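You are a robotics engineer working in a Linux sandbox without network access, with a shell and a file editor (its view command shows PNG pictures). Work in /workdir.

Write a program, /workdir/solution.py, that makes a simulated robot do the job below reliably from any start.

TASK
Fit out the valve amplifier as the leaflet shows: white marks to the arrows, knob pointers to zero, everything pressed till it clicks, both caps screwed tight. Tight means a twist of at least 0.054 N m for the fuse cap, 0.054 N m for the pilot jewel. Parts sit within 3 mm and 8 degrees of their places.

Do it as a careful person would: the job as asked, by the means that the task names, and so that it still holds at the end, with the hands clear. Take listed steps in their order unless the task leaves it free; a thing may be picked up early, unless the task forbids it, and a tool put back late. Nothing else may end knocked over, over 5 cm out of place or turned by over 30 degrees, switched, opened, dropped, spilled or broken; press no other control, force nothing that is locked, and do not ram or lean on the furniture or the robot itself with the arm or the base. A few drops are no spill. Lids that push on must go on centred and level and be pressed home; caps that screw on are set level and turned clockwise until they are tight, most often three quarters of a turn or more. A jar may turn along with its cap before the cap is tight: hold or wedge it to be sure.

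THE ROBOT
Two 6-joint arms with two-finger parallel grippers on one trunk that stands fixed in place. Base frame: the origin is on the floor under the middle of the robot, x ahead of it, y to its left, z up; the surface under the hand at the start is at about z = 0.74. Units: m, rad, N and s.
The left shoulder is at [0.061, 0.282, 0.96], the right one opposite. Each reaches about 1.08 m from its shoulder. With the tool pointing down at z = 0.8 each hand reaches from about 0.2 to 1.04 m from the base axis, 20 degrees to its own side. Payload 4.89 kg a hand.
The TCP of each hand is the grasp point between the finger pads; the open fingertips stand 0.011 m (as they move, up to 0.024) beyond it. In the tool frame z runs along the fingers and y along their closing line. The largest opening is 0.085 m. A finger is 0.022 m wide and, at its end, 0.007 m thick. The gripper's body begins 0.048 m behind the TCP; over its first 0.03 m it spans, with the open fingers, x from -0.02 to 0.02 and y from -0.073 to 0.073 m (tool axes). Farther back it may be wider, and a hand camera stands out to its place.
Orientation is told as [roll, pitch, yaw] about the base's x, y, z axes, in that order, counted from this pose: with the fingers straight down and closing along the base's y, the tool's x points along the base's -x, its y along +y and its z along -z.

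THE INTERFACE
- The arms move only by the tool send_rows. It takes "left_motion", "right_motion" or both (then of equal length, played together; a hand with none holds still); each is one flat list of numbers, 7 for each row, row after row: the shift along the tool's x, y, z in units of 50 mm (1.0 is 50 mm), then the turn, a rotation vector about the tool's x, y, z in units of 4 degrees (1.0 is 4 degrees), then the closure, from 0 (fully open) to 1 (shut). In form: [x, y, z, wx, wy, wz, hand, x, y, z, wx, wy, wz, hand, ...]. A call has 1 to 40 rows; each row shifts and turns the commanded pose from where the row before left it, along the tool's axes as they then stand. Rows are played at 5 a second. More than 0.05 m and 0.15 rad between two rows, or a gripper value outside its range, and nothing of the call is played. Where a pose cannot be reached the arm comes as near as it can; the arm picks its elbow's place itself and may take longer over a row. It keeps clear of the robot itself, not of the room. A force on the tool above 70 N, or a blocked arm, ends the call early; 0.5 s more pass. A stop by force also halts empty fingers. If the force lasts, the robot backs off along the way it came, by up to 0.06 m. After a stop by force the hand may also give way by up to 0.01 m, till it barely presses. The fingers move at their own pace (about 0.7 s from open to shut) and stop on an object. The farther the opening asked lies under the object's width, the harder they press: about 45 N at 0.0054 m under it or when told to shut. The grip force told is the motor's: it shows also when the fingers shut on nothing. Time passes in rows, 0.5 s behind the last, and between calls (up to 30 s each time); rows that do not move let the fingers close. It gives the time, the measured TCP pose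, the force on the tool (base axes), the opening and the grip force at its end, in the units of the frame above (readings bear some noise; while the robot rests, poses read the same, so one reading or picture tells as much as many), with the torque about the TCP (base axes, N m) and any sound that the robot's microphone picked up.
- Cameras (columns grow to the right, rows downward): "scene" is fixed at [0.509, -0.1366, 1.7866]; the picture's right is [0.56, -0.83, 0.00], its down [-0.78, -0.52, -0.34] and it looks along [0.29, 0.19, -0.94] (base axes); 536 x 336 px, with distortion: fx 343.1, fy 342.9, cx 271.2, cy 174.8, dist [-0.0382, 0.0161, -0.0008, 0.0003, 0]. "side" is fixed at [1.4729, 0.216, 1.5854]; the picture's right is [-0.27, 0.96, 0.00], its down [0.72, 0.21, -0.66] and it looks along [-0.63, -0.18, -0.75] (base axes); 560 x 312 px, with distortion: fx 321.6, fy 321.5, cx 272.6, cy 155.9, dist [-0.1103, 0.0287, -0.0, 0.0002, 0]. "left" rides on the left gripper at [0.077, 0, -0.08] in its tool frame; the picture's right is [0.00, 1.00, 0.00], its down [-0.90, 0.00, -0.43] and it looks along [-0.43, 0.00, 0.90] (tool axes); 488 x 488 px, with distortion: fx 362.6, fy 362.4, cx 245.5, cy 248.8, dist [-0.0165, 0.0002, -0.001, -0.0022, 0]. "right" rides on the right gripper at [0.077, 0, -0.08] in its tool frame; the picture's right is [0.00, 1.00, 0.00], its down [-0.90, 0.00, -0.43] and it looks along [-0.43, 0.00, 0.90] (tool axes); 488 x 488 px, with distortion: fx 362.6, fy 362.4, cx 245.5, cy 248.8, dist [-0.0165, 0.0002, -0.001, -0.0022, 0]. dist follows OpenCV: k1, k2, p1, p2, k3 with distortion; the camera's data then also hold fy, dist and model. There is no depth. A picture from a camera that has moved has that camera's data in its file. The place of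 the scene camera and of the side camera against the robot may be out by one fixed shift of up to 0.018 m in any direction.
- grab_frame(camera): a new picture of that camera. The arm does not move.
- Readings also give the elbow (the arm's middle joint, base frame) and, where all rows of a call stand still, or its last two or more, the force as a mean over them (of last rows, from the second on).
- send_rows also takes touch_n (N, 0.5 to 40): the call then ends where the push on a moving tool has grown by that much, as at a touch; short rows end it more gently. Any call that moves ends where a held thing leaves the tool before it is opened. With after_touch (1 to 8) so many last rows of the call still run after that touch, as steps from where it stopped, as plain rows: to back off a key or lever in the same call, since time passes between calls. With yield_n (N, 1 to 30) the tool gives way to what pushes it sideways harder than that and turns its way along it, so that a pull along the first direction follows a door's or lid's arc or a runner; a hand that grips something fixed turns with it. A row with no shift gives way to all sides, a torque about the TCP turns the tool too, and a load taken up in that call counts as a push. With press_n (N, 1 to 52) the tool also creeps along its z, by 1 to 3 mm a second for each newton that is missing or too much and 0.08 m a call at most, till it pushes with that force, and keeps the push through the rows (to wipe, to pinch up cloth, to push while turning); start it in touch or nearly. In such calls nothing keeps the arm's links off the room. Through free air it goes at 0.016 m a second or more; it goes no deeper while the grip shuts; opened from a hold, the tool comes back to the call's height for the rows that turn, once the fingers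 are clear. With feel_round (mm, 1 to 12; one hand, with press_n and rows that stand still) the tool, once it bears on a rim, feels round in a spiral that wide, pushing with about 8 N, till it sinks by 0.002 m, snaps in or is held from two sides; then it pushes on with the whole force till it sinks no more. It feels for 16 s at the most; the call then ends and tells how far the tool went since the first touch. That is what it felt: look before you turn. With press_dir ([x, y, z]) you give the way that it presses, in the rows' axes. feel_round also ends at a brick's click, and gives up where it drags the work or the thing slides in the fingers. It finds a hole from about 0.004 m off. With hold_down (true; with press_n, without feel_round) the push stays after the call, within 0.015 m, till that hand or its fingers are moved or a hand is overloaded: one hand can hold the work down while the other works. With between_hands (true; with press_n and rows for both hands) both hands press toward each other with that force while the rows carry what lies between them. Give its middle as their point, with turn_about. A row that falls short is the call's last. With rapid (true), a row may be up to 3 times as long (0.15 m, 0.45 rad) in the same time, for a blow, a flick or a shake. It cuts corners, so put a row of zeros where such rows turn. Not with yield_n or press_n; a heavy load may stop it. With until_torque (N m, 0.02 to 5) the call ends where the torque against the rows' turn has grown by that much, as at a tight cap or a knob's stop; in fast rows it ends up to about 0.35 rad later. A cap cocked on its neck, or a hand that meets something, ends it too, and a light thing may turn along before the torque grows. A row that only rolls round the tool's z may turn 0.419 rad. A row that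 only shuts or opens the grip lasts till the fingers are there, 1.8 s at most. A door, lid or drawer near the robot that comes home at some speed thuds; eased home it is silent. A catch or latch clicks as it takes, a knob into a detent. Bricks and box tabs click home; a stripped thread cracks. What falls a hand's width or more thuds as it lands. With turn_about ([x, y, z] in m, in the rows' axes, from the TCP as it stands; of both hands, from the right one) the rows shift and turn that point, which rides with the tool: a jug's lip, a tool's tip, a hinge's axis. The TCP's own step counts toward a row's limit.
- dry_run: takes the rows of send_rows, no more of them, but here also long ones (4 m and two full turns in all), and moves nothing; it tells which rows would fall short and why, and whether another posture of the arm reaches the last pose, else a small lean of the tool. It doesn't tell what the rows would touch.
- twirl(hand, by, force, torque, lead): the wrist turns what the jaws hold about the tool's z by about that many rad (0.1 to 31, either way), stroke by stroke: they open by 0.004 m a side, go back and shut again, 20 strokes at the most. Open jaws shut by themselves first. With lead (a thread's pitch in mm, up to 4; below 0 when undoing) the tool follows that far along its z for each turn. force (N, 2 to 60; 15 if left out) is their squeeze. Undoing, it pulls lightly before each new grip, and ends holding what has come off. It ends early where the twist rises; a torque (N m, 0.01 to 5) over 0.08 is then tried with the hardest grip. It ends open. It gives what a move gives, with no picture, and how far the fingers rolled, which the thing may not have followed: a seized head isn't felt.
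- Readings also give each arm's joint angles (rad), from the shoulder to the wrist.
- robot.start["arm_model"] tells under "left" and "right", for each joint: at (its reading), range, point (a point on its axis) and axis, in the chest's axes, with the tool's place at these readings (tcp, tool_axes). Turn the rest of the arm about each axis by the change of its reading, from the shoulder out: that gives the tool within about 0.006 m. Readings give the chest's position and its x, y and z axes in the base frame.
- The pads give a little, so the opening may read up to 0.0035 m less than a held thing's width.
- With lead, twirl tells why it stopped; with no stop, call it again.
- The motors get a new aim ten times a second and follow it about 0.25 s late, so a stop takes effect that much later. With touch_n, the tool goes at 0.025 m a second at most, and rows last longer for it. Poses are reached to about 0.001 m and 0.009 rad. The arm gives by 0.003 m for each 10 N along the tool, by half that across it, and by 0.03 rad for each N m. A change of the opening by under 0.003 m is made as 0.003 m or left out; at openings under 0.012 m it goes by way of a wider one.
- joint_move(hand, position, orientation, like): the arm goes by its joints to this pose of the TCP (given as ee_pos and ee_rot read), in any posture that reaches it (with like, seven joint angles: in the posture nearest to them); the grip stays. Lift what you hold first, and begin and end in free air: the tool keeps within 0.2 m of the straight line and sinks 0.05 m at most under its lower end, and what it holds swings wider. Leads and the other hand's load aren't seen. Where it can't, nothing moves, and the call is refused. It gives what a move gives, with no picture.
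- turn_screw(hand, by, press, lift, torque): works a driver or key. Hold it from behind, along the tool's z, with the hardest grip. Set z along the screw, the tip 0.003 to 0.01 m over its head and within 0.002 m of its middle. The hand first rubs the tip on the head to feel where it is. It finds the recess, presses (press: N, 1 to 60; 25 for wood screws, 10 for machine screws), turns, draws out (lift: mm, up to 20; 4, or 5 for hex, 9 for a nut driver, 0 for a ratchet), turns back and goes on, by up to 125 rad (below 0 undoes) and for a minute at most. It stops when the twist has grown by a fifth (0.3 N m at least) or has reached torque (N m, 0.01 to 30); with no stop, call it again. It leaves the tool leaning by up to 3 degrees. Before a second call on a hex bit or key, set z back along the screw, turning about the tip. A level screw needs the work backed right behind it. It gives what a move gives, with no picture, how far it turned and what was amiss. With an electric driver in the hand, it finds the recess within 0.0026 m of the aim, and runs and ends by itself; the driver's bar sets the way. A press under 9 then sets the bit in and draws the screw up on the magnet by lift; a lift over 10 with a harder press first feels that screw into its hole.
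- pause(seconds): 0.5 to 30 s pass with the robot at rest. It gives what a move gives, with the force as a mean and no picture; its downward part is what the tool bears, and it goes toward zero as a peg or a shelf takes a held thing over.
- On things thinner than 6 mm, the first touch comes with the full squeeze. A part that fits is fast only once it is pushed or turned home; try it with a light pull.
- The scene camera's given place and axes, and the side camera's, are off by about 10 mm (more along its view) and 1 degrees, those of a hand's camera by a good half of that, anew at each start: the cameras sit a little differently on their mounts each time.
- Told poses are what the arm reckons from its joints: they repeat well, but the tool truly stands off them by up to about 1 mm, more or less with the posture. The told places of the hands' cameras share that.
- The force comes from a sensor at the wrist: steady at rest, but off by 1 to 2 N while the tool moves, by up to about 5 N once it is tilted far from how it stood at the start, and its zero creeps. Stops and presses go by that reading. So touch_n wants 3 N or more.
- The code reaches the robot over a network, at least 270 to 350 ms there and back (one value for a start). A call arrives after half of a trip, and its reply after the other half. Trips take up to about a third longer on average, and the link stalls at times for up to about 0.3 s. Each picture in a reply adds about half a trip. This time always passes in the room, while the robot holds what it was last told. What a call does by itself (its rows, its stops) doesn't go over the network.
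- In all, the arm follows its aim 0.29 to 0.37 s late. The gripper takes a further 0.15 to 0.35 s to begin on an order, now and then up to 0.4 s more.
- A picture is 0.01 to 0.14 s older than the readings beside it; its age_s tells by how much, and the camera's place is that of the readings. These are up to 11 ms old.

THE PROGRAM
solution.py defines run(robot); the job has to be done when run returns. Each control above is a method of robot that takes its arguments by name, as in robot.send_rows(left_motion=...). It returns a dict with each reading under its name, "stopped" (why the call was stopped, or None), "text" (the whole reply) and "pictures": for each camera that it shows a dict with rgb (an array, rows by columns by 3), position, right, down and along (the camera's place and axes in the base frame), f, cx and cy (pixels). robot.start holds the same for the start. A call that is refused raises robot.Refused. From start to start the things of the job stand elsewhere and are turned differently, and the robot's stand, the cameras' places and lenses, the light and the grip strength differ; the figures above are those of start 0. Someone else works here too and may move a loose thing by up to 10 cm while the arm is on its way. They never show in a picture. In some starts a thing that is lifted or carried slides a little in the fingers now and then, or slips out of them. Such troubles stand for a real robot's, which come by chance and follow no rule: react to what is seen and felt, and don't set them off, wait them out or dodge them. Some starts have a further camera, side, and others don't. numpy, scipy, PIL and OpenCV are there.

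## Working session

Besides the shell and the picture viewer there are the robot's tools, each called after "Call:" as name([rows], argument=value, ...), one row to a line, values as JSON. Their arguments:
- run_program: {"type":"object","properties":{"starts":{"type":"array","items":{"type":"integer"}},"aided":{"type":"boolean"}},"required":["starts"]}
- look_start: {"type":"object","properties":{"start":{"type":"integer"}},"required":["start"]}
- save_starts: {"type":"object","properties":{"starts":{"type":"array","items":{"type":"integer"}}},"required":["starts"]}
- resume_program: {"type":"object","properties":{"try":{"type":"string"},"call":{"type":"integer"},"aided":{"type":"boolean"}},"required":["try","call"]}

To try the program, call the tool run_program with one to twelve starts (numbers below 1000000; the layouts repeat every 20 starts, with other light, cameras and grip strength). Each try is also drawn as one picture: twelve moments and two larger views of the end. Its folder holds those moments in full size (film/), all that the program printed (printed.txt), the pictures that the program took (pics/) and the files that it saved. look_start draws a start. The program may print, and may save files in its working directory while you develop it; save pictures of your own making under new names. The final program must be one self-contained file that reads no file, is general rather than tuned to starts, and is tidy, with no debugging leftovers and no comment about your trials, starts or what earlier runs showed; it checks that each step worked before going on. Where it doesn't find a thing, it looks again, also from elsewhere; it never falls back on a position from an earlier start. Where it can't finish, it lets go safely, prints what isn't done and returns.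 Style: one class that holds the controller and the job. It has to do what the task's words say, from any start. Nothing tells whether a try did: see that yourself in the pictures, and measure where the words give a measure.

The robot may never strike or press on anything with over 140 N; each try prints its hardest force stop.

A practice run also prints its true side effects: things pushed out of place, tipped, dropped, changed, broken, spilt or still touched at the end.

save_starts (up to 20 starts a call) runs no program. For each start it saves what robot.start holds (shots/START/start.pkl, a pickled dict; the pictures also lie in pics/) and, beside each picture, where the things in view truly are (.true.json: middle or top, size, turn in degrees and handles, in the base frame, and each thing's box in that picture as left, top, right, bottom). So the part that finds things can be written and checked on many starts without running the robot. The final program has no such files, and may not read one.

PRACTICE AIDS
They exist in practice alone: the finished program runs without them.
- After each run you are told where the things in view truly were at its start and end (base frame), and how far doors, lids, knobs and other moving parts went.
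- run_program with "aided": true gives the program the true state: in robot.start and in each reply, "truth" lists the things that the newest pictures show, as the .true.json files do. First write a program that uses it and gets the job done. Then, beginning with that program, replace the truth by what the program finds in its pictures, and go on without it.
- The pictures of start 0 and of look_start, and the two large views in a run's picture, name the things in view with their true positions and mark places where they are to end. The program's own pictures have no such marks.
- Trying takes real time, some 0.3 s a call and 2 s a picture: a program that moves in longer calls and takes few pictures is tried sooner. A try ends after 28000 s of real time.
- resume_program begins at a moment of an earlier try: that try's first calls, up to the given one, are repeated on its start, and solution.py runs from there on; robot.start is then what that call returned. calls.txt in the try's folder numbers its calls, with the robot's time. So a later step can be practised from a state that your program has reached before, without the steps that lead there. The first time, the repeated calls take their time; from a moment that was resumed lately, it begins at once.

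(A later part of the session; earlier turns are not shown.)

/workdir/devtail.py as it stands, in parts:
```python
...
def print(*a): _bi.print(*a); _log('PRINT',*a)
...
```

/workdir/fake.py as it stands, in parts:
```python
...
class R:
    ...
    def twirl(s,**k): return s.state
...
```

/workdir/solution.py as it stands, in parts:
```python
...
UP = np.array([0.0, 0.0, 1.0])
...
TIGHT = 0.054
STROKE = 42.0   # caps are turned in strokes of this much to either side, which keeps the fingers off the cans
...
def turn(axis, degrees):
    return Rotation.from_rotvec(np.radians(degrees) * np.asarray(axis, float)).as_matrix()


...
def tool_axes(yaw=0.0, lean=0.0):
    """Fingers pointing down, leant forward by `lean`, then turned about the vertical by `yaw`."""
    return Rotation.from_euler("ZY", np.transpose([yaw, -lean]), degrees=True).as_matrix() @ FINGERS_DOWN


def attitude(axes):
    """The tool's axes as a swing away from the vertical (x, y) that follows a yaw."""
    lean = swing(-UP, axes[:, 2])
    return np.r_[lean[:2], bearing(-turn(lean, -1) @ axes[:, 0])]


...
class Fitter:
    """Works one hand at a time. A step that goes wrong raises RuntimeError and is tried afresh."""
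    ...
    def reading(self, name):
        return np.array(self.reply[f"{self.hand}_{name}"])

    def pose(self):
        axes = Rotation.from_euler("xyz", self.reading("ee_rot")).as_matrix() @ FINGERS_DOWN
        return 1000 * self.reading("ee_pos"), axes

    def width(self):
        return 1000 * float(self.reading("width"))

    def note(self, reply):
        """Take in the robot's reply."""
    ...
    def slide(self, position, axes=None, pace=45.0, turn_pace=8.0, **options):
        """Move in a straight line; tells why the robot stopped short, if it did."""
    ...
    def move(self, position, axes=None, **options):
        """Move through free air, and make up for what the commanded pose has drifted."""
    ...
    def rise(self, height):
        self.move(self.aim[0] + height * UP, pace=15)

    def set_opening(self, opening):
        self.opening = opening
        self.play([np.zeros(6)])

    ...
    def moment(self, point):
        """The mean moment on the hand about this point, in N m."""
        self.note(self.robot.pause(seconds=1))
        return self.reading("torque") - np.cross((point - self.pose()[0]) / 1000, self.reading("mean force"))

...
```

Call:
run_program(starts=[900,901,902,903,904,905,906,907])

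```text
start 900: the program ran to its end; ended at 1776 s after 804 calls; force stops 0; side effects: none; picture: runs/050_start900/film.png
truly, at the start (base frame, m): mains fuse middle [0.758, 0.335, 0.765], turned -90.0 degrees; rectifier valve middle [0.925, 0.405, 0.802], turned -75.0 degrees; power valve middle [0.925, 0.265, 0.802], turned -75.0 degrees; power valve middle [0.925, 0.335, 0.802], turned -89.0 degrees; can capacitor middle [0.84, 0.265, 0.787], turned -101.0 degrees; can capacitor middle [0.84, 0.405, 0.787], turned -112.0 degrees; input transformer middle [0.84, 0.335, 0.78], turned -96.0 degrees; preamp valve middle [0.925, -0.225, 0.791], turned -95.0 degrees; preamp valve middle [0.925, -0.295, 0.791], turned -113.0 degrees; preamp valve middle [0.925, -0.365, 0.791], turned -113.0 degrees; valve shield middle [0.84, -0.225, 0.791], turned -90.0 degrees; valve shield middle [0.84, -0.295, 0.791], turned -90.0 degrees; valve shield middle [0.84, -0.365, 0.791], turned -90.0 degrees; pilot bulb middle [0.758, 0.265, 0.763], turned -90.0 degrees; fuse cap middle [0.69, 0.37, 0.762], turned -90.0 degrees; pilot jewel middle [0.69, 0.3, 0.764], turned -90.0 degrees
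truly, at the end (base frame, m): rectifier valve middle [0.916, 0.075, 0.849], turned -89.0 degrees; power valve middle [0.917, -0.05, 0.848], turned -90.0 degrees; power valve middle [0.918, 0.012, 0.849], turned -90.0 degrees; can capacitor middle [0.837, 0.11, 0.833], turned -92.0 degrees; can capacitor middle [0.837, 0.17, 0.833], turned -90.0 degrees; input transformer middle [0.837, -0.13, 0.827], turned -91.0 degrees; preamp valve middle [0.837, 0.05, 0.837], turned -91.0 degrees; preamp valve middle [0.837, -0.01, 0.837], turned -91.0 degrees; preamp valve middle [0.837, -0.07, 0.837], turned -91.0 degrees; valve shield middle [0.837, 0.05, 0.84], turned -90.0 degrees; valve shield middle [0.837, -0.01, 0.84], turned -90.0 degrees; valve shield middle [0.837, -0.07, 0.84], turned -90.0 degrees; fuse cap middle [0.769, 0.17, 0.821], turned -90.0 degrees; pilot jewel middle [0.769, 0.12, 0.817], turned -90.0 degrees; red pointer knob middle [0.769, 0.06, 0.81], turned -90.0 degrees; cream pointer knob middle [0.769, 0.0, 0.81], turned -90.0 degrees
Setback: the power valve slipped out of the fingers.
Setback: the cream knob is no longer where it was.
The amplifier is fitted out.

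start 901: the program ran to its end; ended at 1255 s after 603 calls; force stops 0; side effects: none; picture: runs/050_start901/film.png
truly, at the start (base frame, m): rectifier valve middle [0.925, 0.405, 0.802], turned -75.0 degrees; power valve middle [0.925, 0.265, 0.802], turned -75.0 degrees; power valve middle [0.925, 0.335, 0.802], turned -89.0 degrees; can capacitor middle [0.84, 0.265, 0.787], turned -101.0 degrees; can capacitor middle [0.84, 0.405, 0.787], turned -112.0 degrees; input transformer middle [0.84, 0.335, 0.78], turned -96.0 degrees; preamp valve middle [0.925, -0.225, 0.791], turned -95.0 degrees; preamp valve middle [0.925, -0.295, 0.791], turned -113.0 degrees; preamp valve middle [0.925, -0.365, 0.791], turned -113.0 degrees; valve shield middle [0.84, -0.225, 0.791], turned -90.0 degrees; valve shield middle [0.84, -0.295, 0.791], turned -90.0 degrees; valve shield middle [0.84, -0.365, 0.791], turned -90.0 degrees; pilot bulb middle [0.758, 0.265, 0.763], turned -90.0 degrees; fuse cap middle [0.69, 0.37, 0.762], turned -90.0 degrees; pilot jewel middle [0.69, 0.3, 0.764], turned -90.0 degrees; red pointer knob middle [0.76, -0.365, 0.759], turned -65.0 degrees
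truly, at the end (base frame, m): rectifier valve middle [0.917, 0.075, 0.848], turned -91.0 degrees; power valve middle [0.918, -0.05, 0.848], turned -91.0 degrees; power valve middle [0.917, 0.012, 0.848], turned -91.0 degrees; can capacitor middle [0.837, 0.11, 0.833], turned -91.0 degrees; can capacitor middle [0.836, 0.17, 0.833], turned -90.0 degrees; input transformer middle [0.837, -0.13, 0.827], turned -91.0 degrees; preamp valve middle [0.837, 0.05, 0.837], turned -88.0 degrees; preamp valve middle [0.837, -0.01, 0.837], turned -89.0 degrees; preamp valve middle [0.837, -0.07, 0.837], turned -88.0 degrees; valve shield middle [0.837, 0.05, 0.84], turned -90.0 degrees; valve shield middle [0.837, -0.01, 0.84], turned -90.0 degrees; valve shield middle [0.837, -0.07, 0.84], turned -90.0 degrees; fuse cap middle [0.769, 0.17, 0.821], turned -89.0 degrees; pilot jewel middle [0.769, 0.12, 0.817], turned -90.0 degrees; red pointer knob middle [0.769, 0.06, 0.81], turned -90.0 degrees; cream pointer knob middle [0.769, 0.0, 0.81], turned -90.0 degrees
The amplifier is fitted out.

start 902: the program ran to its end; ended at 1406 s after 640 calls; force stops 0; side effects: none; picture: runs/050_start902/film.png
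truly, at the start (base frame, m): mains fuse middle [0.758, 0.335, 0.765], turned -90.0 degrees; rectifier valve middle [0.925, 0.405, 0.802], turned -75.0 degrees; power valve middle [0.925, 0.265, 0.802], turned -75.0 degrees; power valve middle [0.925, 0.335, 0.802], turned -89.0 degrees; can capacitor middle [0.84, 0.265, 0.787], turned -101.0 degrees; can capacitor middle [0.84, 0.405, 0.787], turned -112.0 degrees; input transformer middle [0.84, 0.335, 0.78], turned -96.0 degrees; preamp valve middle [0.925, -0.225, 0.791], turned -95.0 degrees; preamp valve middle [0.925, -0.295, 0.791], turned -113.0 degrees; preamp valve middle [0.925, -0.365, 0.791], turned -113.0 degrees; valve shield middle [0.84, -0.225, 0.791], turned -90.0 degrees; valve shield middle [0.84, -0.295, 0.791], turned -90.0 degrees; valve shield middle [0.84, -0.365, 0.791], turned -90.0 degrees; pilot bulb middle [0.758, 0.265, 0.763], turned -90.0 degrees; fuse cap middle [0.69, 0.37, 0.762], turned -90.0 degrees; pilot jewel middle [0.69, 0.3, 0.764], turned -90.0 degrees
truly, at the end (base frame, m): rectifier valve middle [0.917, 0.075, 0.849], turned -90.0 degrees; power valve middle [0.917, -0.05, 0.848], turned -90.0 degrees; power valve middle [0.917, 0.012, 0.848], turned -90.0 degrees; can capacitor middle [0.837, 0.11, 0.833], turned -92.0 degrees; can capacitor middle [0.839, 0.17, 0.834], turned -93.0 degrees; input transformer middle [0.837, -0.13, 0.827], turned -92.0 degrees; preamp valve middle [0.837, 0.05, 0.837], turned -88.0 degrees; preamp valve middle [0.837, -0.01, 0.837], turned -89.0 degrees; preamp valve middle [0.837, -0.07, 0.837], turned -89.0 degrees; valve shield middle [0.837, 0.05, 0.84], turned -90.0 degrees; valve shield middle [0.837, -0.01, 0.84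], turned -90.0 degrees; valve shield middle [0.837, -0.07, 0.84], turned -90.0 degrees; fuse cap middle [0.769, 0.17, 0.821], turned -90.0 degrees; pilot jewel middle [0.769, 0.12, 0.817], turned -90.0 degrees; red pointer knob middle [0.769, 0.06, 0.81], turned -90.0 degrees; cream pointer knob middle [0.769, 0.0, 0.81], turned -91.0 degrees
Setback: the cream knob is no longer where it was.
The amplifier is fitted out.

start 903: the program ran to its end; ended at 1729 s after 802 calls; force stops 0; side effects: none; picture: runs/050_start903/film.png
truly, at the start (base frame, m): mains fuse middle [0.758, 0.335, 0.765], turned -90.0 degrees; rectifier valve middle [0.925, 0.405, 0.802], turned -75.0 degrees; power valve middle [0.925, 0.265, 0.802], turned -75.0 degrees; power valve middle [0.925, 0.335, 0.802], turned -89.0 degrees; can capacitor middle [0.84, 0.265, 0.787], turned -101.0 degrees; can capacitor middle [0.84, 0.405, 0.787], turned -112.0 degrees; input transformer middle [0.84, 0.335, 0.78], turned -96.0 degrees; preamp valve middle [0.925, -0.225, 0.791], turned -95.0 degrees; preamp valve middle [0.925, -0.295, 0.791], turned -113.0 degrees; preamp valve middle [0.925, -0.365, 0.791], turned -113.0 degrees; valve shield middle [0.84, -0.225, 0.791], turned -90.0 degrees; valve shield middle [0.84, -0.295, 0.791], turned -90.0 degrees; valve shield middle [0.84, -0.365, 0.791], turned -90.0 degrees; pilot bulb middle [0.758, 0.265, 0.763], turned -90.0 degrees; fuse cap middle [0.69, 0.37, 0.762], turned -90.0 degrees; pilot jewel middle [0.69, 0.3, 0.764], turned -90.0 degrees
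truly, at the end (base frame, m): rectifier valve middle [0.917, 0.075, 0.848], turned -91.0 degrees; power valve middle [0.917, -0.05, 0.848], turned -91.0 degrees; power valve middle [0.917, 0.012, 0.848], turned -90.0 degrees; can capacitor middle [0.837, 0.11, 0.834], turned -91.0 degrees; can capacitor middle [0.836, 0.17, 0.833], turned -90.0 degrees; input transformer middle [0.837, -0.13, 0.827], turned -91.0 degrees; preamp valve middle [0.837, 0.05, 0.837], turned -89.0 degrees; preamp valve middle [0.837, -0.01, 0.837], turned -89.0 degrees; preamp valve middle [0.837, -0.07, 0.837], turned -90.0 degrees; valve shield middle [0.837, 0.05, 0.84], turned -90.0 degrees; valve shield middle [0.837, -0.01, 0.84], turned 59.0 degrees; valve shield middle [0.837, -0.07, 0.84], turned -90.0 degrees; fuse cap middle [0.769, 0.17, 0.821], turned -90.0 degrees; pilot jewel middle [0.769, 0.12, 0.817], turned -90.0 degrees; red pointer knob middle [0.769, 0.06, 0.81], turned -90.0 degrees; cream pointer knob middle [0.769, 0.0, 0.81], turned -90.0 degrees
Setback: the shield slipped out of the fingers.
Setback: the fingers met something on their way to the shield.
The amplifier is fitted out.

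start 904: the program ran to its end; ended at 1323 s after 623 calls; force stops 0; side effects: none; picture: runs/050_start904/film.png
truly, at the start (base frame, m): mains fuse middle [0.758, 0.335, 0.765], turned -90.0 degrees; rectifier valve middle [0.925, 0.405, 0.802], turned -75.0 degrees; power valve middle [0.925, 0.265, 0.802], turned -75.0 degrees; power valve middle [0.925, 0.335, 0.802], turned -89.0 degrees; can capacitor middle [0.84, 0.265, 0.787], turned -101.0 degrees; can capacitor middle [0.84, 0.405, 0.787], turned -112.0 degrees; input transformer middle [0.84, 0.335, 0.78], turned -96.0 degrees; preamp valve middle [0.925, -0.225, 0.791], turned -95.0 degrees; preamp valve middle [0.925, -0.295, 0.791], turned -113.0 degrees; preamp valve middle [0.925, -0.365, 0.791], turned -113.0 degrees; valve shield middle [0.84, -0.225, 0.791], turned -90.0 degrees; valve shield middle [0.84, -0.295, 0.791], turned -90.0 degrees; valve shield middle [0.84, -0.365, 0.791], turned -90.0 degrees; pilot bulb middle [0.758, 0.265, 0.763], turned -90.0 degrees; fuse cap middle [0.69, 0.37, 0.762], turned -90.0 degrees; pilot jewel middle [0.69, 0.3, 0.764], turned -90.0 degrees
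truly, at the end (base frame, m): rectifier valve middle [0.917, 0.075, 0.848], turned -91.0 degrees; power valve middle [0.918, -0.05, 0.849], turned -93.0 degrees; power valve middle [0.917, 0.012, 0.848], turned -90.0 degrees; can capacitor middle [0.837, 0.11, 0.834], turned -92.0 degrees; can capacitor middle [0.836, 0.17, 0.833], turned -88.0 degrees; input transformer middle [0.837, -0.13, 0.827], turned -91.0 degrees; preamp valve middle [0.838, 0.05, 0.837], turned -89.0 degrees; preamp valve middle [0.837, -0.01, 0.837], turned -90.0 degrees; preamp valve middle [0.837, -0.07, 0.837], turned -90.0 degrees; valve shield middle [0.837, 0.05, 0.84], turned -90.0 degrees; valve shield middle [0.837, -0.01, 0.84], turned -90.0 degrees; valve shield middle [0.837, -0.07, 0.84], turned -90.0 degrees; fuse cap middle [0.769, 0.17, 0.821], turned -90.0 degrees; pilot jewel middle [0.769, 0.12, 0.817], turned -90.0 degrees; red pointer knob middle [0.769, 0.06, 0.81], turned -91.0 degrees; cream pointer knob middle [0.769, 0.0, 0.81], turned -90.0 degrees
The amplifier is fitted out.

start 905: the program ran to its end; ended at 1285 s after 626 calls; force stops 0; side effects: none; picture: runs/050_start905/film.png
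truly, at the start (base frame, m): mains fuse middle [0.758, 0.335, 0.765], turned -90.0 degrees; rectifier valve middle [0.925, 0.405, 0.802], turned -75.0 degrees; power valve middle [0.925, 0.265, 0.802], turned -75.0 degrees; power valve middle [0.925, 0.335, 0.802], turned -89.0 degrees; can capacitor middle [0.84, 0.265, 0.787], turned -101.0 degrees; can capacitor middle [0.84, 0.405, 0.787], turned -112.0 degrees; input transformer middle [0.84, 0.335, 0.78], turned -96.0 degrees; preamp valve middle [0.925, -0.225, 0.791], turned -95.0 degrees; preamp valve middle [0.925, -0.295, 0.791], turned -113.0 degrees; preamp valve middle [0.925, -0.365, 0.791], turned -113.0 degrees; valve shield middle [0.84, -0.225, 0.791], turned -90.0 degrees; valve shield middle [0.84, -0.295, 0.791], turned -90.0 degrees; valve shield middle [0.84, -0.365, 0.791], turned -90.0 degrees; pilot bulb middle [0.758, 0.265, 0.763], turned -90.0 degrees; fuse cap middle [0.69, 0.37, 0.762], turned -90.0 degrees; pilot jewel middle [0.69, 0.3, 0.764], turned -90.0 degrees
truly, at the end (base frame, m): rectifier valve middle [0.917, 0.075, 0.849], turned -90.0 degrees; power valve middle [0.916, -0.05, 0.849], turned -90.0 degrees; power valve middle [0.916, 0.012, 0.849], turned -88.0 degrees; can capacitor middle [0.837, 0.11, 0.833], turned -90.0 degrees; can capacitor middle [0.837, 0.17, 0.833], turned -89.0 degrees; input transformer middle [0.837, -0.13, 0.827], turned -89.0 degrees; preamp valve middle [0.836, 0.05, 0.837], turned -90.0 degrees; preamp valve middle [0.836, -0.01, 0.837], turned -91.0 degrees; preamp valve middle [0.837, -0.07, 0.837], turned -90.0 degrees; valve shield middle [0.837, 0.05, 0.84], turned -90.0 degrees; valve shield middle [0.837, -0.01, 0.84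], turned -90.0 degrees; valve shield middle [0.837, -0.07, 0.84], turned -90.0 degrees; fuse cap middle [0.769, 0.17, 0.821], turned -90.0 degrees; pilot jewel middle [0.769, 0.12, 0.817], turned -105.0 degrees; red pointer knob middle [0.769, 0.06, 0.81], turned -91.0 degrees; cream pointer knob middle [0.769, 0.0, 0.81], turned -90.0 degrees
The amplifier is fitted out.

start 906: the program ran to its end; ended at 1268 s after 607 calls; force stops 0; side effects: none; picture: runs/050_start906/film.png
truly, at the start (base frame, m): mains fuse middle [0.758, 0.335, 0.765], turned -90.0 degrees; rectifier valve middle [0.925, 0.405, 0.802], turned -75.0 degrees; power valve middle [0.925, 0.265, 0.802], turned -75.0 degrees; power valve middle [0.925, 0.335, 0.802], turned -89.0 degrees; can capacitor middle [0.84, 0.265, 0.787], turned -101.0 degrees; can capacitor middle [0.84, 0.405, 0.787], turned -112.0 degrees; input transformer middle [0.84, 0.335, 0.78], turned -96.0 degrees; preamp valve middle [0.925, -0.225, 0.791], turned -95.0 degrees; preamp valve middle [0.925, -0.295, 0.791], turned -113.0 degrees; preamp valve middle [0.925, -0.365, 0.791], turned -113.0 degrees; valve shield middle [0.84, -0.225, 0.791], turned -90.0 degrees; valve shield middle [0.84, -0.295, 0.791], turned -90.0 degrees; valve shield middle [0.84, -0.365, 0.791], turned -90.0 degrees; pilot bulb middle [0.758, 0.265, 0.763], turned -90.0 degrees; fuse cap middle [0.69, 0.37, 0.762], turned -90.0 degrees; pilot jewel middle [0.69, 0.3, 0.764], turned -90.0 degrees
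truly, at the end (base frame, m): rectifier valve middle [0.917, 0.075, 0.848], turned -91.0 degrees; power valve middle [0.917, -0.05, 0.848], turned -88.0 degrees; power valve middle [0.917, 0.012, 0.848], turned -89.0 degrees; can capacitor middle [0.837, 0.11, 0.834], turned -90.0 degrees; can capacitor middle [0.837, 0.17, 0.833], turned -91.0 degrees; input transformer middle [0.837, -0.13, 0.827], turned -89.0 degrees; preamp valve middle [0.837, 0.05, 0.837], turned -90.0 degrees; preamp valve middle [0.837, -0.01, 0.837], turned -90.0 degrees; preamp valve middle [0.837, -0.07, 0.837], turned -89.0 degrees; valve shield middle [0.837, 0.05, 0.84], turned -90.0 degrees; valve shield middle [0.837, -0.01, 0.84], turned -90.0 degrees; valve shield middle [0.837, -0.07, 0.84], turned -90.0 degrees; fuse cap middle [0.769, 0.17, 0.821], turned -89.0 degrees; pilot jewel middle [0.769, 0.12, 0.817], turned -90.0 degrees; red pointer knob middle [0.769, 0.06, 0.81], turned -91.0 degrees; cream pointer knob middle [0.769, 0.0, 0.81], turned -90.0 degrees
The amplifier is fitted out.

start 907: the program ran to its end; ended at 1252 s after 604 calls; force stops 0; side effects: none; picture: runs/050_start907/film.png
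truly, at the start (base frame, m): mains fuse middle [0.758, 0.335, 0.765], turned -90.0 degrees; rectifier valve middle [0.925, 0.405, 0.802], turned -75.0 degrees; power valve middle [0.925, 0.265, 0.802], turned -75.0 degrees; power valve middle [0.925, 0.335, 0.802], turned -89.0 degrees; can capacitor middle [0.84, 0.265, 0.787], turned -101.0 degrees; can capacitor middle [0.84, 0.405, 0.787], turned -112.0 degrees; input transformer middle [0.84, 0.335, 0.78], turned -96.0 degrees; preamp valve middle [0.925, -0.225, 0.791], turned -95.0 degrees; preamp valve middle [0.925, -0.295, 0.791], turned -113.0 degrees; preamp valve middle [0.925, -0.365, 0.791], turned -113.0 degrees; valve shield middle [0.84, -0.225, 0.791], turned -90.0 degrees; valve shield middle [0.84, -0.295, 0.791], turned -90.0 degrees; valve shield middle [0.84, -0.365, 0.791], turned -90.0 degrees; pilot bulb middle [0.758, 0.265, 0.763], turned -90.0 degrees; fuse cap middle [0.69, 0.37, 0.762], turned -90.0 degrees; pilot jewel middle [0.69, 0.3, 0.764], turned -90.0 degrees
truly, at the end (base frame, m): rectifier valve middle [0.918, 0.075, 0.848], turned -91.0 degrees; power valve middle [0.917, -0.05, 0.848], turned -91.0 degrees; power valve middle [0.917, 0.012, 0.848], turned -91.0 degrees; can capacitor middle [0.838, 0.11, 0.833], turned -92.0 degrees; can capacitor middle [0.837, 0.17, 0.833], turned -91.0 degrees; input transformer middle [0.837, -0.13, 0.827], turned -91.0 degrees; preamp valve middle [0.837, 0.05, 0.837], turned -89.0 degrees; preamp valve middle [0.838, -0.01, 0.837], turned -89.0 degrees; preamp valve middle [0.837, -0.07, 0.837], turned -90.0 degrees; valve shield middle [0.837, 0.05, 0.84], turned -90.0 degrees; valve shield middle [0.837, -0.01, 0.84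], turned -90.0 degrees; valve shield middle [0.837, -0.07, 0.84], turned -90.0 degrees; fuse cap middle [0.769, 0.17, 0.821], turned -90.0 degrees; pilot jewel middle [0.769, 0.12, 0.817], turned -89.0 degrees; red pointer knob middle [0.769, 0.06, 0.81], turned -90.0 degrees; cream pointer knob middle [0.769, 0.0, 0.81], turned -90.0 degrees
The amplifier is fitted out.
```

```bash
cd /workdir && cat fin.py; OMP_NUM_THREADS=1 python fin.py 050 900 901 902 903 904 905 906 907
```

```text
# plan views of what the truth lists leave out: fin.py run starts...
from dv import *
import sys,glob,json
def load(f):
    c=json.load(open(f)); c['rgb']=cv2.imread(f[:-4]+'png')[...,::-1]; return make_view(c)
def plan(v,c,half=24,ppm=3.2):
    t=(np.arange(-half*ppm,half*ppm)+0.5)/ppm
    X=np.array(c,float)+np.stack(np.broadcast_arrays(-t[:,None],-t[None],0.),-1)
    return rgb(sample(v.image,project(v,X))).copy()
rows=[]
for s in sys.argv[2:]:
    fs=sorted(glob.glob(f'runs/{sys.argv[1]}_start{s}/pics/*_[lr]*.json'),key=lambda f:int(f.split('/')[-1].split('_')[0]))
    cams=[json.load(open(f)) for f in fs]; ims=[]; txt=[]
    for kind,y,z,top in (('bulb',120,797,30),('fuse',170,797,31),('cream knob',0,799.6,21),('cream knob',-60,799.6,21),('black knob',-120,799.6,21)):
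        # the last picture taken with the fingers straight over this seat
        over=[i for i,c in enumerate(cams) if np.linalg.norm((np.array(c['position'])*1000+(80*np.array([.43,.9])-77*np.array([.9,-.43])*-1*0)@np.zeros((2,3))+ 77*(0.9*np.array(c['down'])+0.43*np.array(c['along']))+80*(-0.43*np.array(c['down'])+0.9*np.array(c['along']))-(769,y,0))[:2])<7]
        runs=[i for i in over if i+1 not in over]; i=runs[-1] if 'knob' in kind else runs[-2] if len(runs)>1 else runs[-1]
        v=load(fs[i]); p=Record(kind=kind,foot=np.array([769,y,z],float),axis=UP,sunk=0,mark=None)
        fit=fit_part(p,[v],np.diag([3,3,0.2])); fit=fit_part(fit,[v],np.diag([3,3,0.2]))
        im=plan(v,fit.foot+(top if 'knob' in kind else 15)*UP)
        if 'knob' in kind:
            g=cv2.GaussianBlur(np.float32(im).mean(2),None,1)*(-1 if 'cream' in kind else 1); n0=len(g)//2
            hat=cv2.morphologyEx(g,cv2.MORPH_TOPHAT,np.ones((13,13),np.uint8)); win=hat[n0-12:n0+26,n0-32:n0+10]
            r0,c0=np.unravel_index(cv2.blur(win,(5,5)).argmax(),win.shape)+np.array([n0-12,n0-32]); lab,_=ndimage.label(hat>0.55*hat[r0,c0])
            P=np.argwhere(lab==lab[r0,c0]); e=np.linalg.svd(P-P.mean(0))[2][0]; txt.append(f"{kind} {bearing(e)%180:.0f} (n={len(P)})")
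            d=heading(150.); n=len(im)/2
            cv2.line(im,(int(n-d[1]*45),int(n-d[0]*45)),(int(n-d[1]*70),int(n-d[0]*70)),(255,0,255),1,cv2.LINE_AA)
        cv2.putText(im,f'{s} {kind}',(2,11),0,0.4,(255,0,255),1); ims.append(im)
    print(s,*txt); rows.append(row(ims))
show(grid(rows,2))
900 cream knob 150 (n=134) cream knob 151 (n=138) black knob 149 (n=171)
901 cream knob 150 (n=143) cream knob 149 (n=146) black knob 150 (n=183)
902 cream knob 149 (n=124) cream knob 149 (n=123) black knob 148 (n=136)
903 cream knob 149 (n=140) cream knob 149 (n=136) black knob 148 (n=159)
904 cream knob 150 (n=136) cream knob 150 (n=133) black knob 149 (n=189)
905 cream knob 150 (n=129) cream knob 149 (n=128) black knob 149 (n=163)
906 cream knob 150 (n=131) cream knob 150 (n=129) black knob 150 (n=194)
907 cream knob 151 (n=104) cream knob 150 (n=101) black knob 150 (n=125)
```

View /workdir/v/a.png

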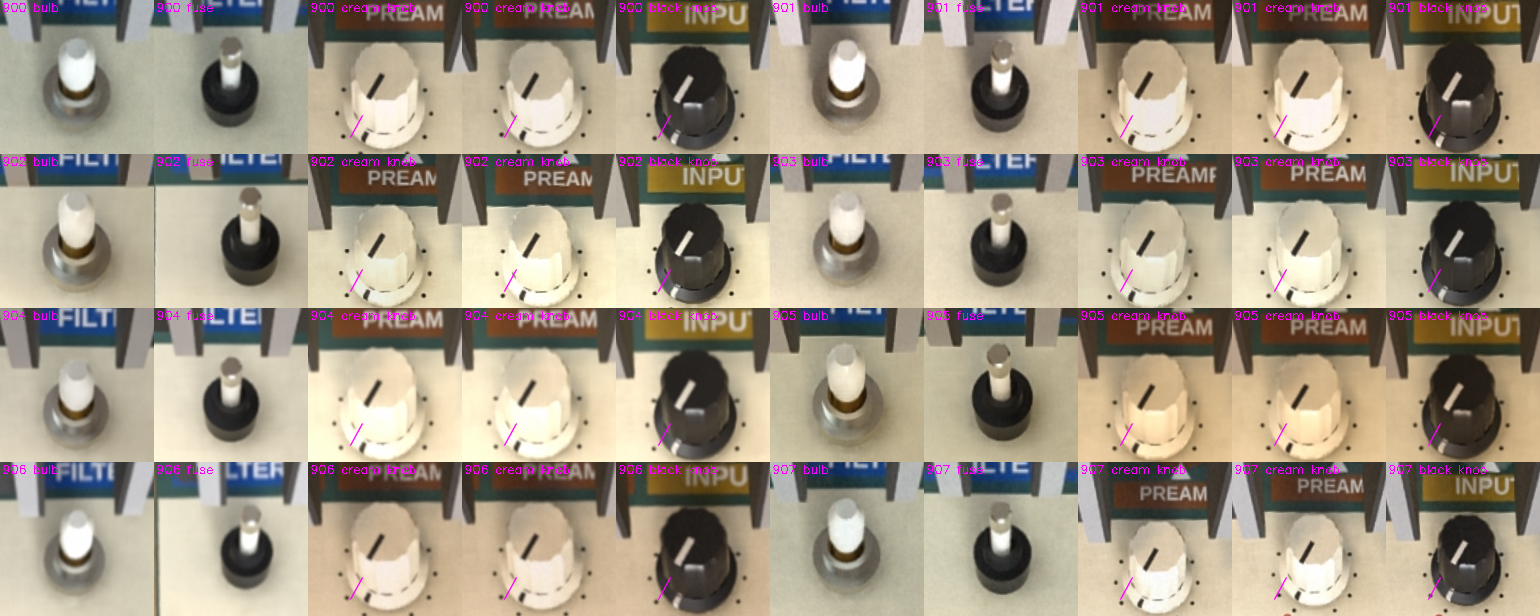

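View /workdir/runs/050_start900/film.png

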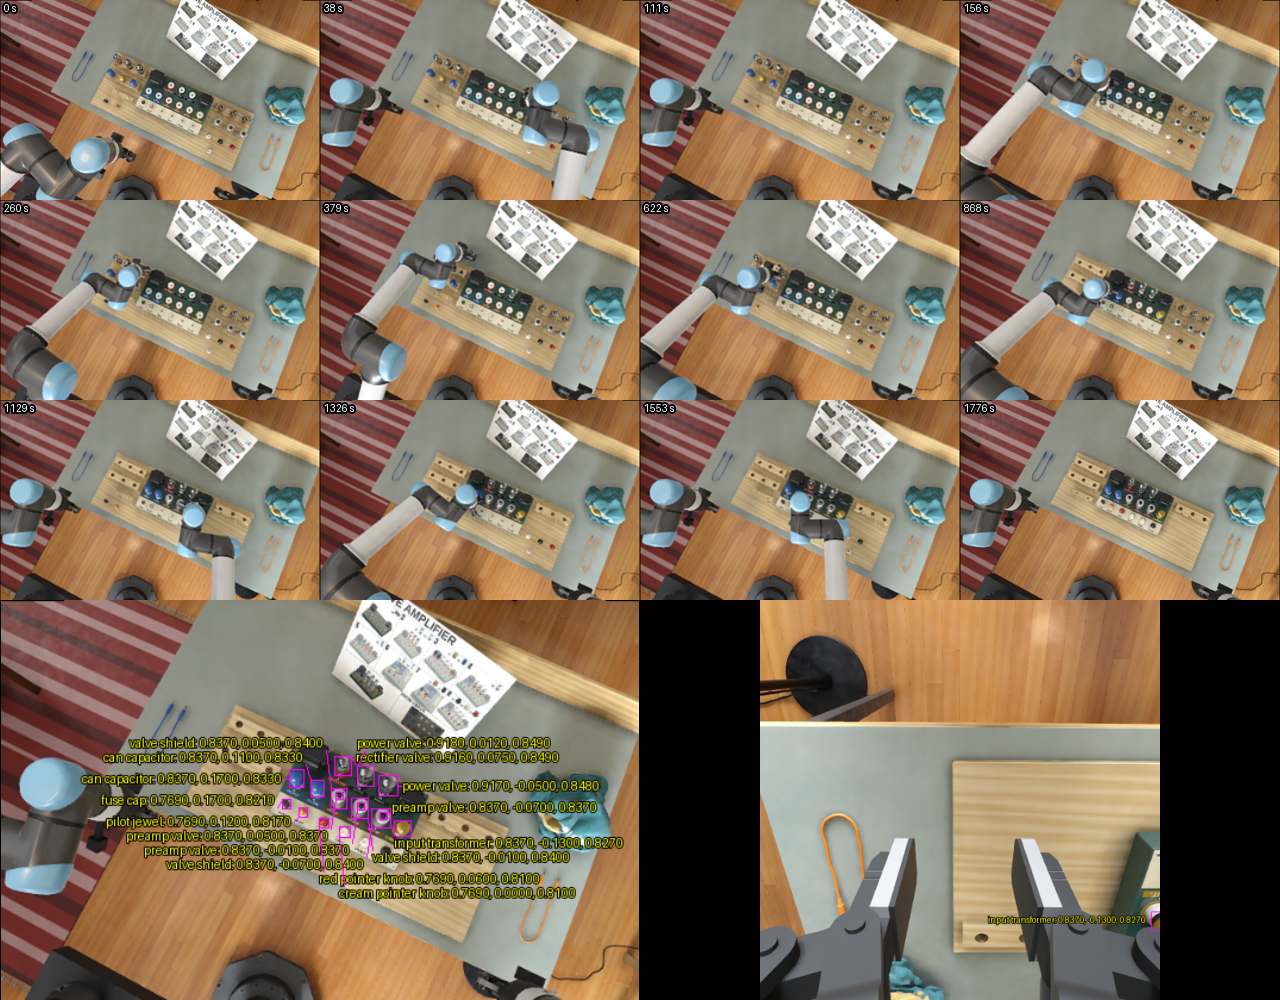

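```bash
cd /workdir && ls runs/050_start905; grep -n "twirl" runs/050_start905/calls.txt | cut -c1-260; echo; grep -n "twirl" runs/050_start906/calls.txt | cut -c1-260; n=$(grep -n twirl runs/050_start905/calls.txt | head -1 | cut -d: -f1); sed -n "$((n-8)),$((n+32))p" runs/050_start905/calls.txt | cut -c1-200
```

```text
calls.txt
film
film.png
pics
printed.txt
solution.py
455:455 853.3 s twirl
457:457 864.3 s twirl
459:459 875.2 s twirl
461:461 886.4 s twirl
463:463 897.7 s twirl
465:465 909.1 s twirl
467:467 920.1 s twirl
469:469 930.9 s twirl
471:471 942.1 s twirl
473:473 957.3 s twirl
511:511 1026.6 s twirl
513:513 1037.7 s twirl
515:515 1048.9 s twirl
517:517 1059.7 s twirl
519:519 1070.7 s twirl
521:521 1081.8 s twirl
523:523 1093.0 s twirl
525:525 1103.9 s twirl
527:527 1122.1 s twirl

446:446 843.9 s twirl
448:448 855.4 s twirl
450:450 867.0 s twirl
452:452 878.3 s twirl
454:454 889.5 s twirl
456:456 900.8 s twirl
458:458 912.3 s twirl
460:460 923.6 s twirl
462:462 942.3 s twirl
491:491 1000.4 s twirl
493:493 1011.6 s twirl
495:495 1023.2 s twirl
497:497 1034.7 s twirl
499:499 1046.3 s twirl
501:501 1057.8 s twirl
503:503 1069.0 s twirl
505:505 1080.5 s twirl
507:507 1099.1 s twirl
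447 831.0 s send_rows
448 832.9 s send_rows
449 833.3 s grab_frame
450 834.7 s send_rows
451 835.8 s send_rows
452 839.9 s send_rows
453 845.0 s send_rows
454 846.7 s send_rows
455 853.3 s twirl
456 856.4 s send_rows
457 864.3 s twirl
458 867.4 s send_rows
459 875.2 s twirl
460 878.3 s send_rows
461 886.4 s twirl
462 889.5 s send_rows
463 897.7 s twirl
464 900.9 s send_rows
465 909.1 s twirl
466 912.3 s send_rows
467 920.1 s twirl
468 923.2 s send_rows
469 930.9 s twirl
470 934.0 s send_rows
471 942.1 s twirl
472 945.2 s send_rows
473 957.3 s twirl
474 958.7 s send_rows
475 960.5 s pause
476 962.2 s send_rows
477 964.1 s send_rows
478 966.0 s pause
479 967.7 s send_rows
480 969.6 s pause
481 971.6 s send_rows
482 973.5 s pause
483 975.4 s send_rows
484 977.3 s pause
485 979.3 s send_rows
486 981.1 s pause
487 982.9 s send_rows
```

```bash
cd /workdir && grep -nE "^(TIGHTEN|FIT jewel|FIT fuse cap|FIT red)|twirl|pause" runs/049_start822/log.txt | cut -c1-260 | tail -50
```

```text
624:FIT jewel (-68, 100) 4.5
647:  473 t=885 l twirl0 {'by': 0.7247015998756764, 'force': 15, 'torque': 0.07, 'lead': 1.5} p=[770.3 119.8 831.1] r=[  0.2  -0.6 -42. ] F=[ 0.6 -0.5 -0.1] Tz=0.01 w=32.7 ['fingers rolled: 0.733', 'strokes: 1']
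649:  475 t=896 l twirl0 {'by': 1.4660765716752369, 'force': 15, 'torque': 0.07, 'lead': 1.5} p=[769.6 120.6 830.5] r=[  0.1   0.  -41.9] F=[-0.1 -0.2 -0.8] Tz=-0.02 w=34.5 ['fingers rolled: 1.466', 'strokes: 2']
651:  477 t=908 l twirl0 {'by': 1.4660765716752369, 'force': 15, 'torque': 0.07, 'lead': 1.5} p=[768.9 120.1 830.2] r=[  0.3   0.  -42.1] F=[ 0.3 -0.3 -0.6] Tz=0.0 w=34.5 ['fingers rolled: 1.466', 'strokes: 2']
653:  479 t=920 l twirl0 {'by': 1.4660765716752369, 'force': 15, 'torque': 0.07, 'lead': 1.5} p=[769.4 119.9 830.2] r=[ -0.1   0.1 -42.1] F=[-0.1  0.  -0.5] Tz=0.0 w=32.7 ['fingers rolled: 1.466', 'strokes: 2']
655:  481 t=931 l twirl0 {'by': 1.4660765716752369, 'force': 15, 'torque': 0.07, 'lead': 1.5} p=[769.  120.1 829.7] r=[  0.    0.1 -42.1] F=[ 0.3 -0.6 -0.6] Tz=0.0 w=34.5 ['fingers rolled: 1.466', 'strokes: 2']
657:  483 t=943 l twirl0 {'by': 1.4660765716752369, 'force': 15, 'torque': 0.07, 'lead': 1.5} p=[769.4 119.5 829.4] r=[  0.1   0.  -42. ] F=[ 0.3 -0.5 -0.1] Tz=0.01 w=34.5 ['fingers rolled: 1.466', 'strokes: 2']
659:  485 t=954 l twirl0 {'by': 1.4660765716752369, 'force': 15, 'torque': 0.07, 'lead': 1.5} p=[769.9 120.3 829.3] r=[  0.   -0.1 -42.2] F=[-0.1 -0.5 -0.4] Tz=0.01 w=32.7 ['fingers rolled: 1.466', 'strokes: 2']
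661:  487 t=966 l twirl0 {'by': 1.4660765716752369, 'force': 15, 'torque': 0.07, 'lead': 1.5} p=[769.8 119.4 829.2] r=[ -0.3   0.  -41.9] F=[-0.2 -0.8 -0.3] Tz=-0.01 w=34.5 ['fingers rolled: 1.466', 'strokes: 2']
663:  489 t=985 l twirl0 {'by': 1.4660765716752369, 'force': 15, 'torque': 0.07, 'lead': 1.5} p=[768.9 120.2 828.7] r=[ -0.2   0.  -40.5] F=[ 0.3 -0.5 -0.3] Tz=0.02 w=34.5 ['fingers rolled: 1.047', 'strokes: 3', 'stopped: the twist at the wrist rose to the tor
664:TIGHTEN [769.7 120.  828.7] [[-0.7 -0.7  0. ] [-0.7  0.7  0. ] [ 0.   0.  -1. ]]
666:  491 t=990 l pause0 {'seconds': 1} p=[769.5 120.  828.8] r=[-0.2  0.  41.9] F=[ 0.3 -0.6 -0.5] Tz=-0.01 w=34.5 
669:  494 t=995 l pause0 {'seconds': 1} p=[769.5 120.  828.8] r=[-0.1  0.  38.1] F=[ 0.  -1.  -0.6] Tz=0.09 w=21.6 
671:  496 t=999 l pause0 {'seconds': 1} p=[769.5 120.  828.8] r=[ 0.  -0.1 34.4] F=[ 0.8 -1.1 -0.5] Tz=0.28 w=21.6 
677:FIT fuse cap (-68, 150) 10
702:  519 t=1044 l twirl0 {'by': 0.7317045998789263, 'force': 15, 'torque': 0.07, 'lead': 1.5} p=[770.3 169.9 838.7] r=[  0.1  -0.1 -42.2] F=[ 0.1 -0.8 -0.3] Tz=0.0 w=27.9 ['fingers rolled: 0.733', 'strokes: 1']
704:  521 t=1056 l twirl0 {'by': 1.4660765716752369, 'force': 15, 'torque': 0.07, 'lead': 1.5} p=[769.7 169.2 838.5] r=[ -0.1  -0.1 -42.1] F=[-0.2 -0.8 -1. ] Tz=0.0 w=28.5 ['fingers rolled: 1.466', 'strokes: 2']
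706:  523 t=1067 l twirl0 {'by': 1.4660765716752369, 'force': 15, 'torque': 0.07, 'lead': 1.5} p=[769.2 169.5 838.5] r=[  0.2   0.  -41.8] F=[ 0.  -1.4 -0.4] Tz=0.01 w=28.5 ['fingers rolled: 1.466', 'strokes: 2']
709:  526 t=1080 l twirl0 {'by': 1.4660765716752369, 'force': 15, 'torque': 0.07, 'lead': 1.5} p=[769.6 169.6 838. ] r=[ -0.5  -0.2 -42. ] F=[ 0.1 -1.  -0.8] Tz=0.01 w=28.5 ['fingers rolled: 1.466', 'strokes: 2']
711:  528 t=1091 l twirl0 {'by': 1.4660765716752369, 'force': 15, 'torque': 0.07, 'lead': 1.5} p=[769.2 169.7 837.7] r=[  0.1   0.1 -41.8] F=[ 0.  -0.9 -0.1] Tz=0.01 w=28.8 ['fingers rolled: 1.466', 'strokes: 2']
713:  530 t=1102 l twirl0 {'by': 1.4660765716752369, 'force': 15, 'torque': 0.07, 'lead': 1.5} p=[769.2 169.7 837.8] r=[  0.1   0.  -41.8] F=[ 0.2 -0.8 -0.7] Tz=0.01 w=28.8 ['fingers rolled: 1.466', 'strokes: 2']
715:  532 t=1114 l twirl0 {'by': 1.4660765716752369, 'force': 15, 'torque': 0.07, 'lead': 1.5} p=[769.3 169.3 837.3] r=[  0.   -0.1 -42.2] F=[ 0.  -1.1 -0.6] Tz=0.0 w=28.8 ['fingers rolled: 1.466', 'strokes: 2']
717:  534 t=1125 l twirl0 {'by': 1.4660765716752369, 'force': 15, 'torque': 0.07, 'lead': 1.5} p=[769.3 169.3 837.3] r=[  0.    0.  -42.2] F=[ 0.2 -0.3 -0.5] Tz=0.0 w=28.5 ['fingers rolled: 1.466', 'strokes: 2']
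719:  536 t=1144 l twirl0 {'by': 1.4660765716752369, 'force': 15, 'torque': 0.07, 'lead': 1.5} p=[769.3 169.4 837.2] r=[ -0.1   0.  -38.1] F=[ 0.7 -0.6 -0.8] Tz=0.0 w=27.9 ['fingers rolled: 1.047', 'strokes: 3', 'stopped: the twist at the wrist rose to the tor
720:TIGHTEN [769.8 169.6 837.2] [[-0.7 -0.7  0. ] [-0.7  0.7  0. ] [ 0.   0.  -1. ]]
722:  538 t=1149 l pause0 {'seconds': 1} p=[769.4 169.2 837.4] r=[ 0.  -0.1 41.8] F=[ 0.6 -0.5 -0.8] Tz=0.0 w=27.9 
725:  541 t=1155 l pause0 {'seconds': 1} p=[769.  169.7 837.5] r=[ 0.  -0.1 38. ] F=[ 0.1 -0.7 -1. ] Tz=0.09 w=18.3 
727:  543 t=1158 l pause0 {'seconds': 1} p=[769.  169.8 837.5] r=[-0.2  0.  34. ] F=[ 0.2 -0.5 -0.2] Tz=0.18 w=18.9 
733:FIT red knob (-68, 40) 2
```

```bash
cd /workdir && sed -n 473,512p runs/050_start905/calls.txt | awk '{printf "%s:%s ",$1,$4} END{print ""}'; for s in 900 901 902 903 904 905 906 907; do echo -n "$s: "; awk '{print $4}' runs/050_start$s/calls.txt | grep -E "twirl|pause" | uniq -c | awk '{printf "%s×%s ",$1,$2} END{print ""}'; done; for d in runs/04[78]_*; do echo -n "$d: "; awk '{print $4}' $d/calls.txt | grep -E "twirl|pause" | uniq -c | awk '{printf "%s×%s ",$1,$2} END{print ""}'; done
```

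```text
473:twirl 474:send_rows 475:pause 476:send_rows 477:send_rows 478:pause 479:send_rows 480:pause 481:send_rows 482:pause 483:send_rows 484:pause 485:send_rows 486:pause 487:send_rows 488:send_rows 489:grab_frame 490:send_rows 491:send_rows 492:send_rows 493:send_rows 494:send_rows 495:grab_frame 496:send_rows 497:send_rows 498:grab_frame 499:send_rows 500:send_rows 501:send_rows 502:send_rows 503:send_rows 504:send_rows 505:send_rows 506:grab_frame 507:send_rows 508:send_rows 509:send_rows 510:send_rows 511:twirl 512:send_rows 
900: 2×pause 9×twirl 3×pause 9×twirl 2×pause 
901: 9×twirl 3×pause 9×twirl 2×pause 
902: 9×twirl 3×pause 9×twirl 2×pause 
903: 4×pause 9×twirl 3×pause 9×twirl 2×pause 
904: 9×twirl 3×pause 9×twirl 2×pause 
905: 10×twirl 6×pause 9×twirl 3×pause 
906: 2×pause 9×twirl 3×pause 9×twirl 2×pause 
907: 9×twirl 3×pause 9×twirl 2×pause 
runs/047_start808: 9×twirl 3×pause 9×twirl 2×pause 
runs/047_start809: 9×twirl 3×pause 9×twirl 3×pause 
runs/047_start810: 2×pause 9×twirl 3×pause 9×twirl 4×pause 
runs/047_start811: 2×pause 9×twirl 3×pause 9×twirl 2×pause 
runs/047_start812: 2×pause 9×twirl 3×pause 9×twirl 2×pause 
runs/047_start813: 9×twirl 3×pause 9×twirl 2×pause 
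runs/047_start814: 9×twirl 3×pause 10×twirl 5×pause 
runs/047_start815: 9×twirl 3×pause 9×twirl 3×pause 
runs/048_start816: 9×twirl 3×pause 9×twirl 2×pause 
runs/048_start817: 2×pause 9×twirl 3×pause 9×twirl 3×pause 
runs/048_start818: 9×twirl 3×pause 9×twirl 2×pause 
runs/048_start819: 9×twirl 3×pause 9×twirl 2×pause 
runs/048_start820: 2×pause 10×twirl 7×pause 9×twirl 3×pause 
runs/048_start821: 9×twirl 3×pause 9×twirl 2×pause 
runs/048_start822: 9×twirl 3×pause 9×twirl 3×pause 
runs/048_start823: 9×twirl 3×pause 9×twirl 2×pause 
```

```bash
cd /workdir && cat final_v6.py > solution.py && cat >> solution.py <<'E'


def run(robot):
    F = Fitter.__new__(Fitter)
    vars(F).update(robot=robot, reply=robot.start, hand="left", held=None, clicked=False)
    F.aim, F.opening = F.pose(), F.width()
    def tell(tag):
        r = robot.grab_frame(camera="left")
        print(tag, [(t["name"], t["centre"], t["yaw"], t["tilt"]) for t in r.get("truth", []) if "jewel" in t["name"]])
    tell("at first")
    middle = F.aim[0]
    for k in range(2):
        stroke = np.radians(attitude(F.aim[1])[2] + STROKE)
        F.note(robot.twirl(hand="left", by=float(stroke), force=15, torque=0.07, lead=1.5))
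        print(F.reply["stopped"], [l for l in F.reply["text"].splitlines() if "rolled" in l or "strokes" in l or "heard" in l])
        tell("after twirl")
        F.aim, F.opening = F.pose(), F.width()
        stopped = F.reply["stopped"]
        F.move(np.r_[middle[:2], F.aim[0][2]], tool_axes(STROKE))
        if stopped: break
    position = F.aim[0]
    free, opening = F.moment(position)[2], F.opening
    F.set_opening(0)
    for _ in range(10):
        F.slide(F.aim[0], turn(UP, -4) @ F.aim[1], turn_pace=1)
        m = F.moment(position)[2] - free
        print("twist %.3f" % m, "yaw %.1f" % attitude(F.pose()[1])[2], "w %.1f" % F.width(), F.reading("mean force"))
        tell("   ")
        if m > 2 * TIGHT: break
    F.set_opening(opening); F.rise(35); tell("end")
E
```

```text
(no output)
```

Call:
resume_program(try="050_start905", call=470, aided=true)

```text
start 905: the program ran to its end; ended at 994 s after 30 calls; force stops 0; side effects: none; picture: runs/051_start905/film.png
truly, at the start (base frame, m): mains fuse middle [0.758, 0.335, 0.765], turned -90.0 degrees; rectifier valve middle [0.925, 0.405, 0.802], turned -75.0 degrees; power valve middle [0.925, 0.265, 0.802], turned -75.0 degrees; power valve middle [0.925, 0.335, 0.802], turned -89.0 degrees; can capacitor middle [0.84, 0.265, 0.787], turned -101.0 degrees; can capacitor middle [0.84, 0.405, 0.787], turned -112.0 degrees; input transformer middle [0.84, 0.335, 0.78], turned -96.0 degrees; preamp valve middle [0.925, -0.225, 0.791], turned -95.0 degrees; preamp valve middle [0.925, -0.295, 0.791], turned -113.0 degrees; preamp valve middle [0.925, -0.365, 0.791], turned -113.0 degrees; valve shield middle [0.84, -0.225, 0.791], turned -90.0 degrees; valve shield middle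 [0.84, -0.295, 0.791], turned -90.0 degrees; valve shield middle [0.84, -0.365, 0.791], turned -90.0 degrees; pilot bulb middle [0.758, 0.265, 0.763], turned -90.0 degrees; fuse cap middle [0.69, 0.37, 0.762], turned -90.0 degrees; pilot jewel middle [0.69, 0.3, 0.764], turned -90.0 degrees
truly, at the end (base frame, m): mains fuse middle [0.769, 0.17, 0.813], turned -90.0 degrees; rectifier valve middle [0.917, 0.075, 0.849], turned -90.0 degrees; power valve middle [0.916, -0.05, 0.849], turned -90.0 degrees; power valve middle [0.917, 0.012, 0.849], turned -88.0 degrees; can capacitor middle [0.837, 0.11, 0.833], turned -90.0 degrees; can capacitor middle [0.837, 0.17, 0.833], turned -89.0 degrees; input transformer middle [0.837, -0.13, 0.827], turned -90.0 degrees; preamp valve middle [0.837, 0.05, 0.837], turned -90.0 degrees; preamp valve middle [0.836, -0.01, 0.837], turned -91.0 degrees; preamp valve middle [0.837, -0.07, 0.837], turned -90.0 degrees; valve shield middle [0.837, 0.05, 0.84], turned -90.0 degrees; valve shield middle [0.837, -0.01, 0.84], turned -90.0 degrees; valve shield middle [0.837, -0.07, 0.84], turned -90.0 degrees; fuse cap middle [0.69, 0.37, 0.762], turned -90.0 degrees; pilot jewel middle [0.769, 0.12, 0.817], turned -105.0 degrees; red pointer knob middle [0.76, -0.365, 0.759], turned -65.0 degrees
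at first [('pilot jewel', [0.769, 0.12, 0.818], 0.0, 0)]
None ['fingers rolled: 1.466', 'strokes: 2']
after twirl [('pilot jewel', [0.769, 0.12, 0.817], -85.0, 0)]
the twist at the wrist rose to the torque asked for ['fingers rolled: 0.017', 'strokes: 2']
after twirl [('pilot jewel', [0.769, 0.12, 0.817], -96.0, 0)]
twist 0.081 yaw 37.9 w 22.4 [ 2.6  -4.41 -0.64]
    [('pilot jewel', [0.769, 0.12, 0.817], -99.0, 0)]
twist 0.042 yaw 33.8 w 22.4 [ 3.86 -1.98 -1.06]
    [('pilot jewel', [0.769, 0.12, 0.817], -103.0, 0)]
twist 0.062 yaw 29.9 w 22.4 [ 3.58 -1.87 -1.  ]
    [('pilot jewel', [0.769, 0.12, 0.817], -105.0, 0)]
twist 0.010 yaw 26.1 w 22.0 [ 0.93  0.05 -0.9 ]
    [('pilot jewel', [0.769, 0.12, 0.817], -105.0, 0)]
twist 0.100 yaw 22.1 w 21.6 [0.96 0.22 1.73]
    [('pilot jewel', [0.769, 0.12, 0.817], -105.0, 0)]
twist 0.340 yaw 18.6 w 21.6 [ 0.26 -0.11 -1.04]
    [('pilot jewel', [0.769, 0.12, 0.817], -105.0, 0)]
end [('pilot jewel', [0.769, 0.12, 0.817], -105.0, 0)]
```

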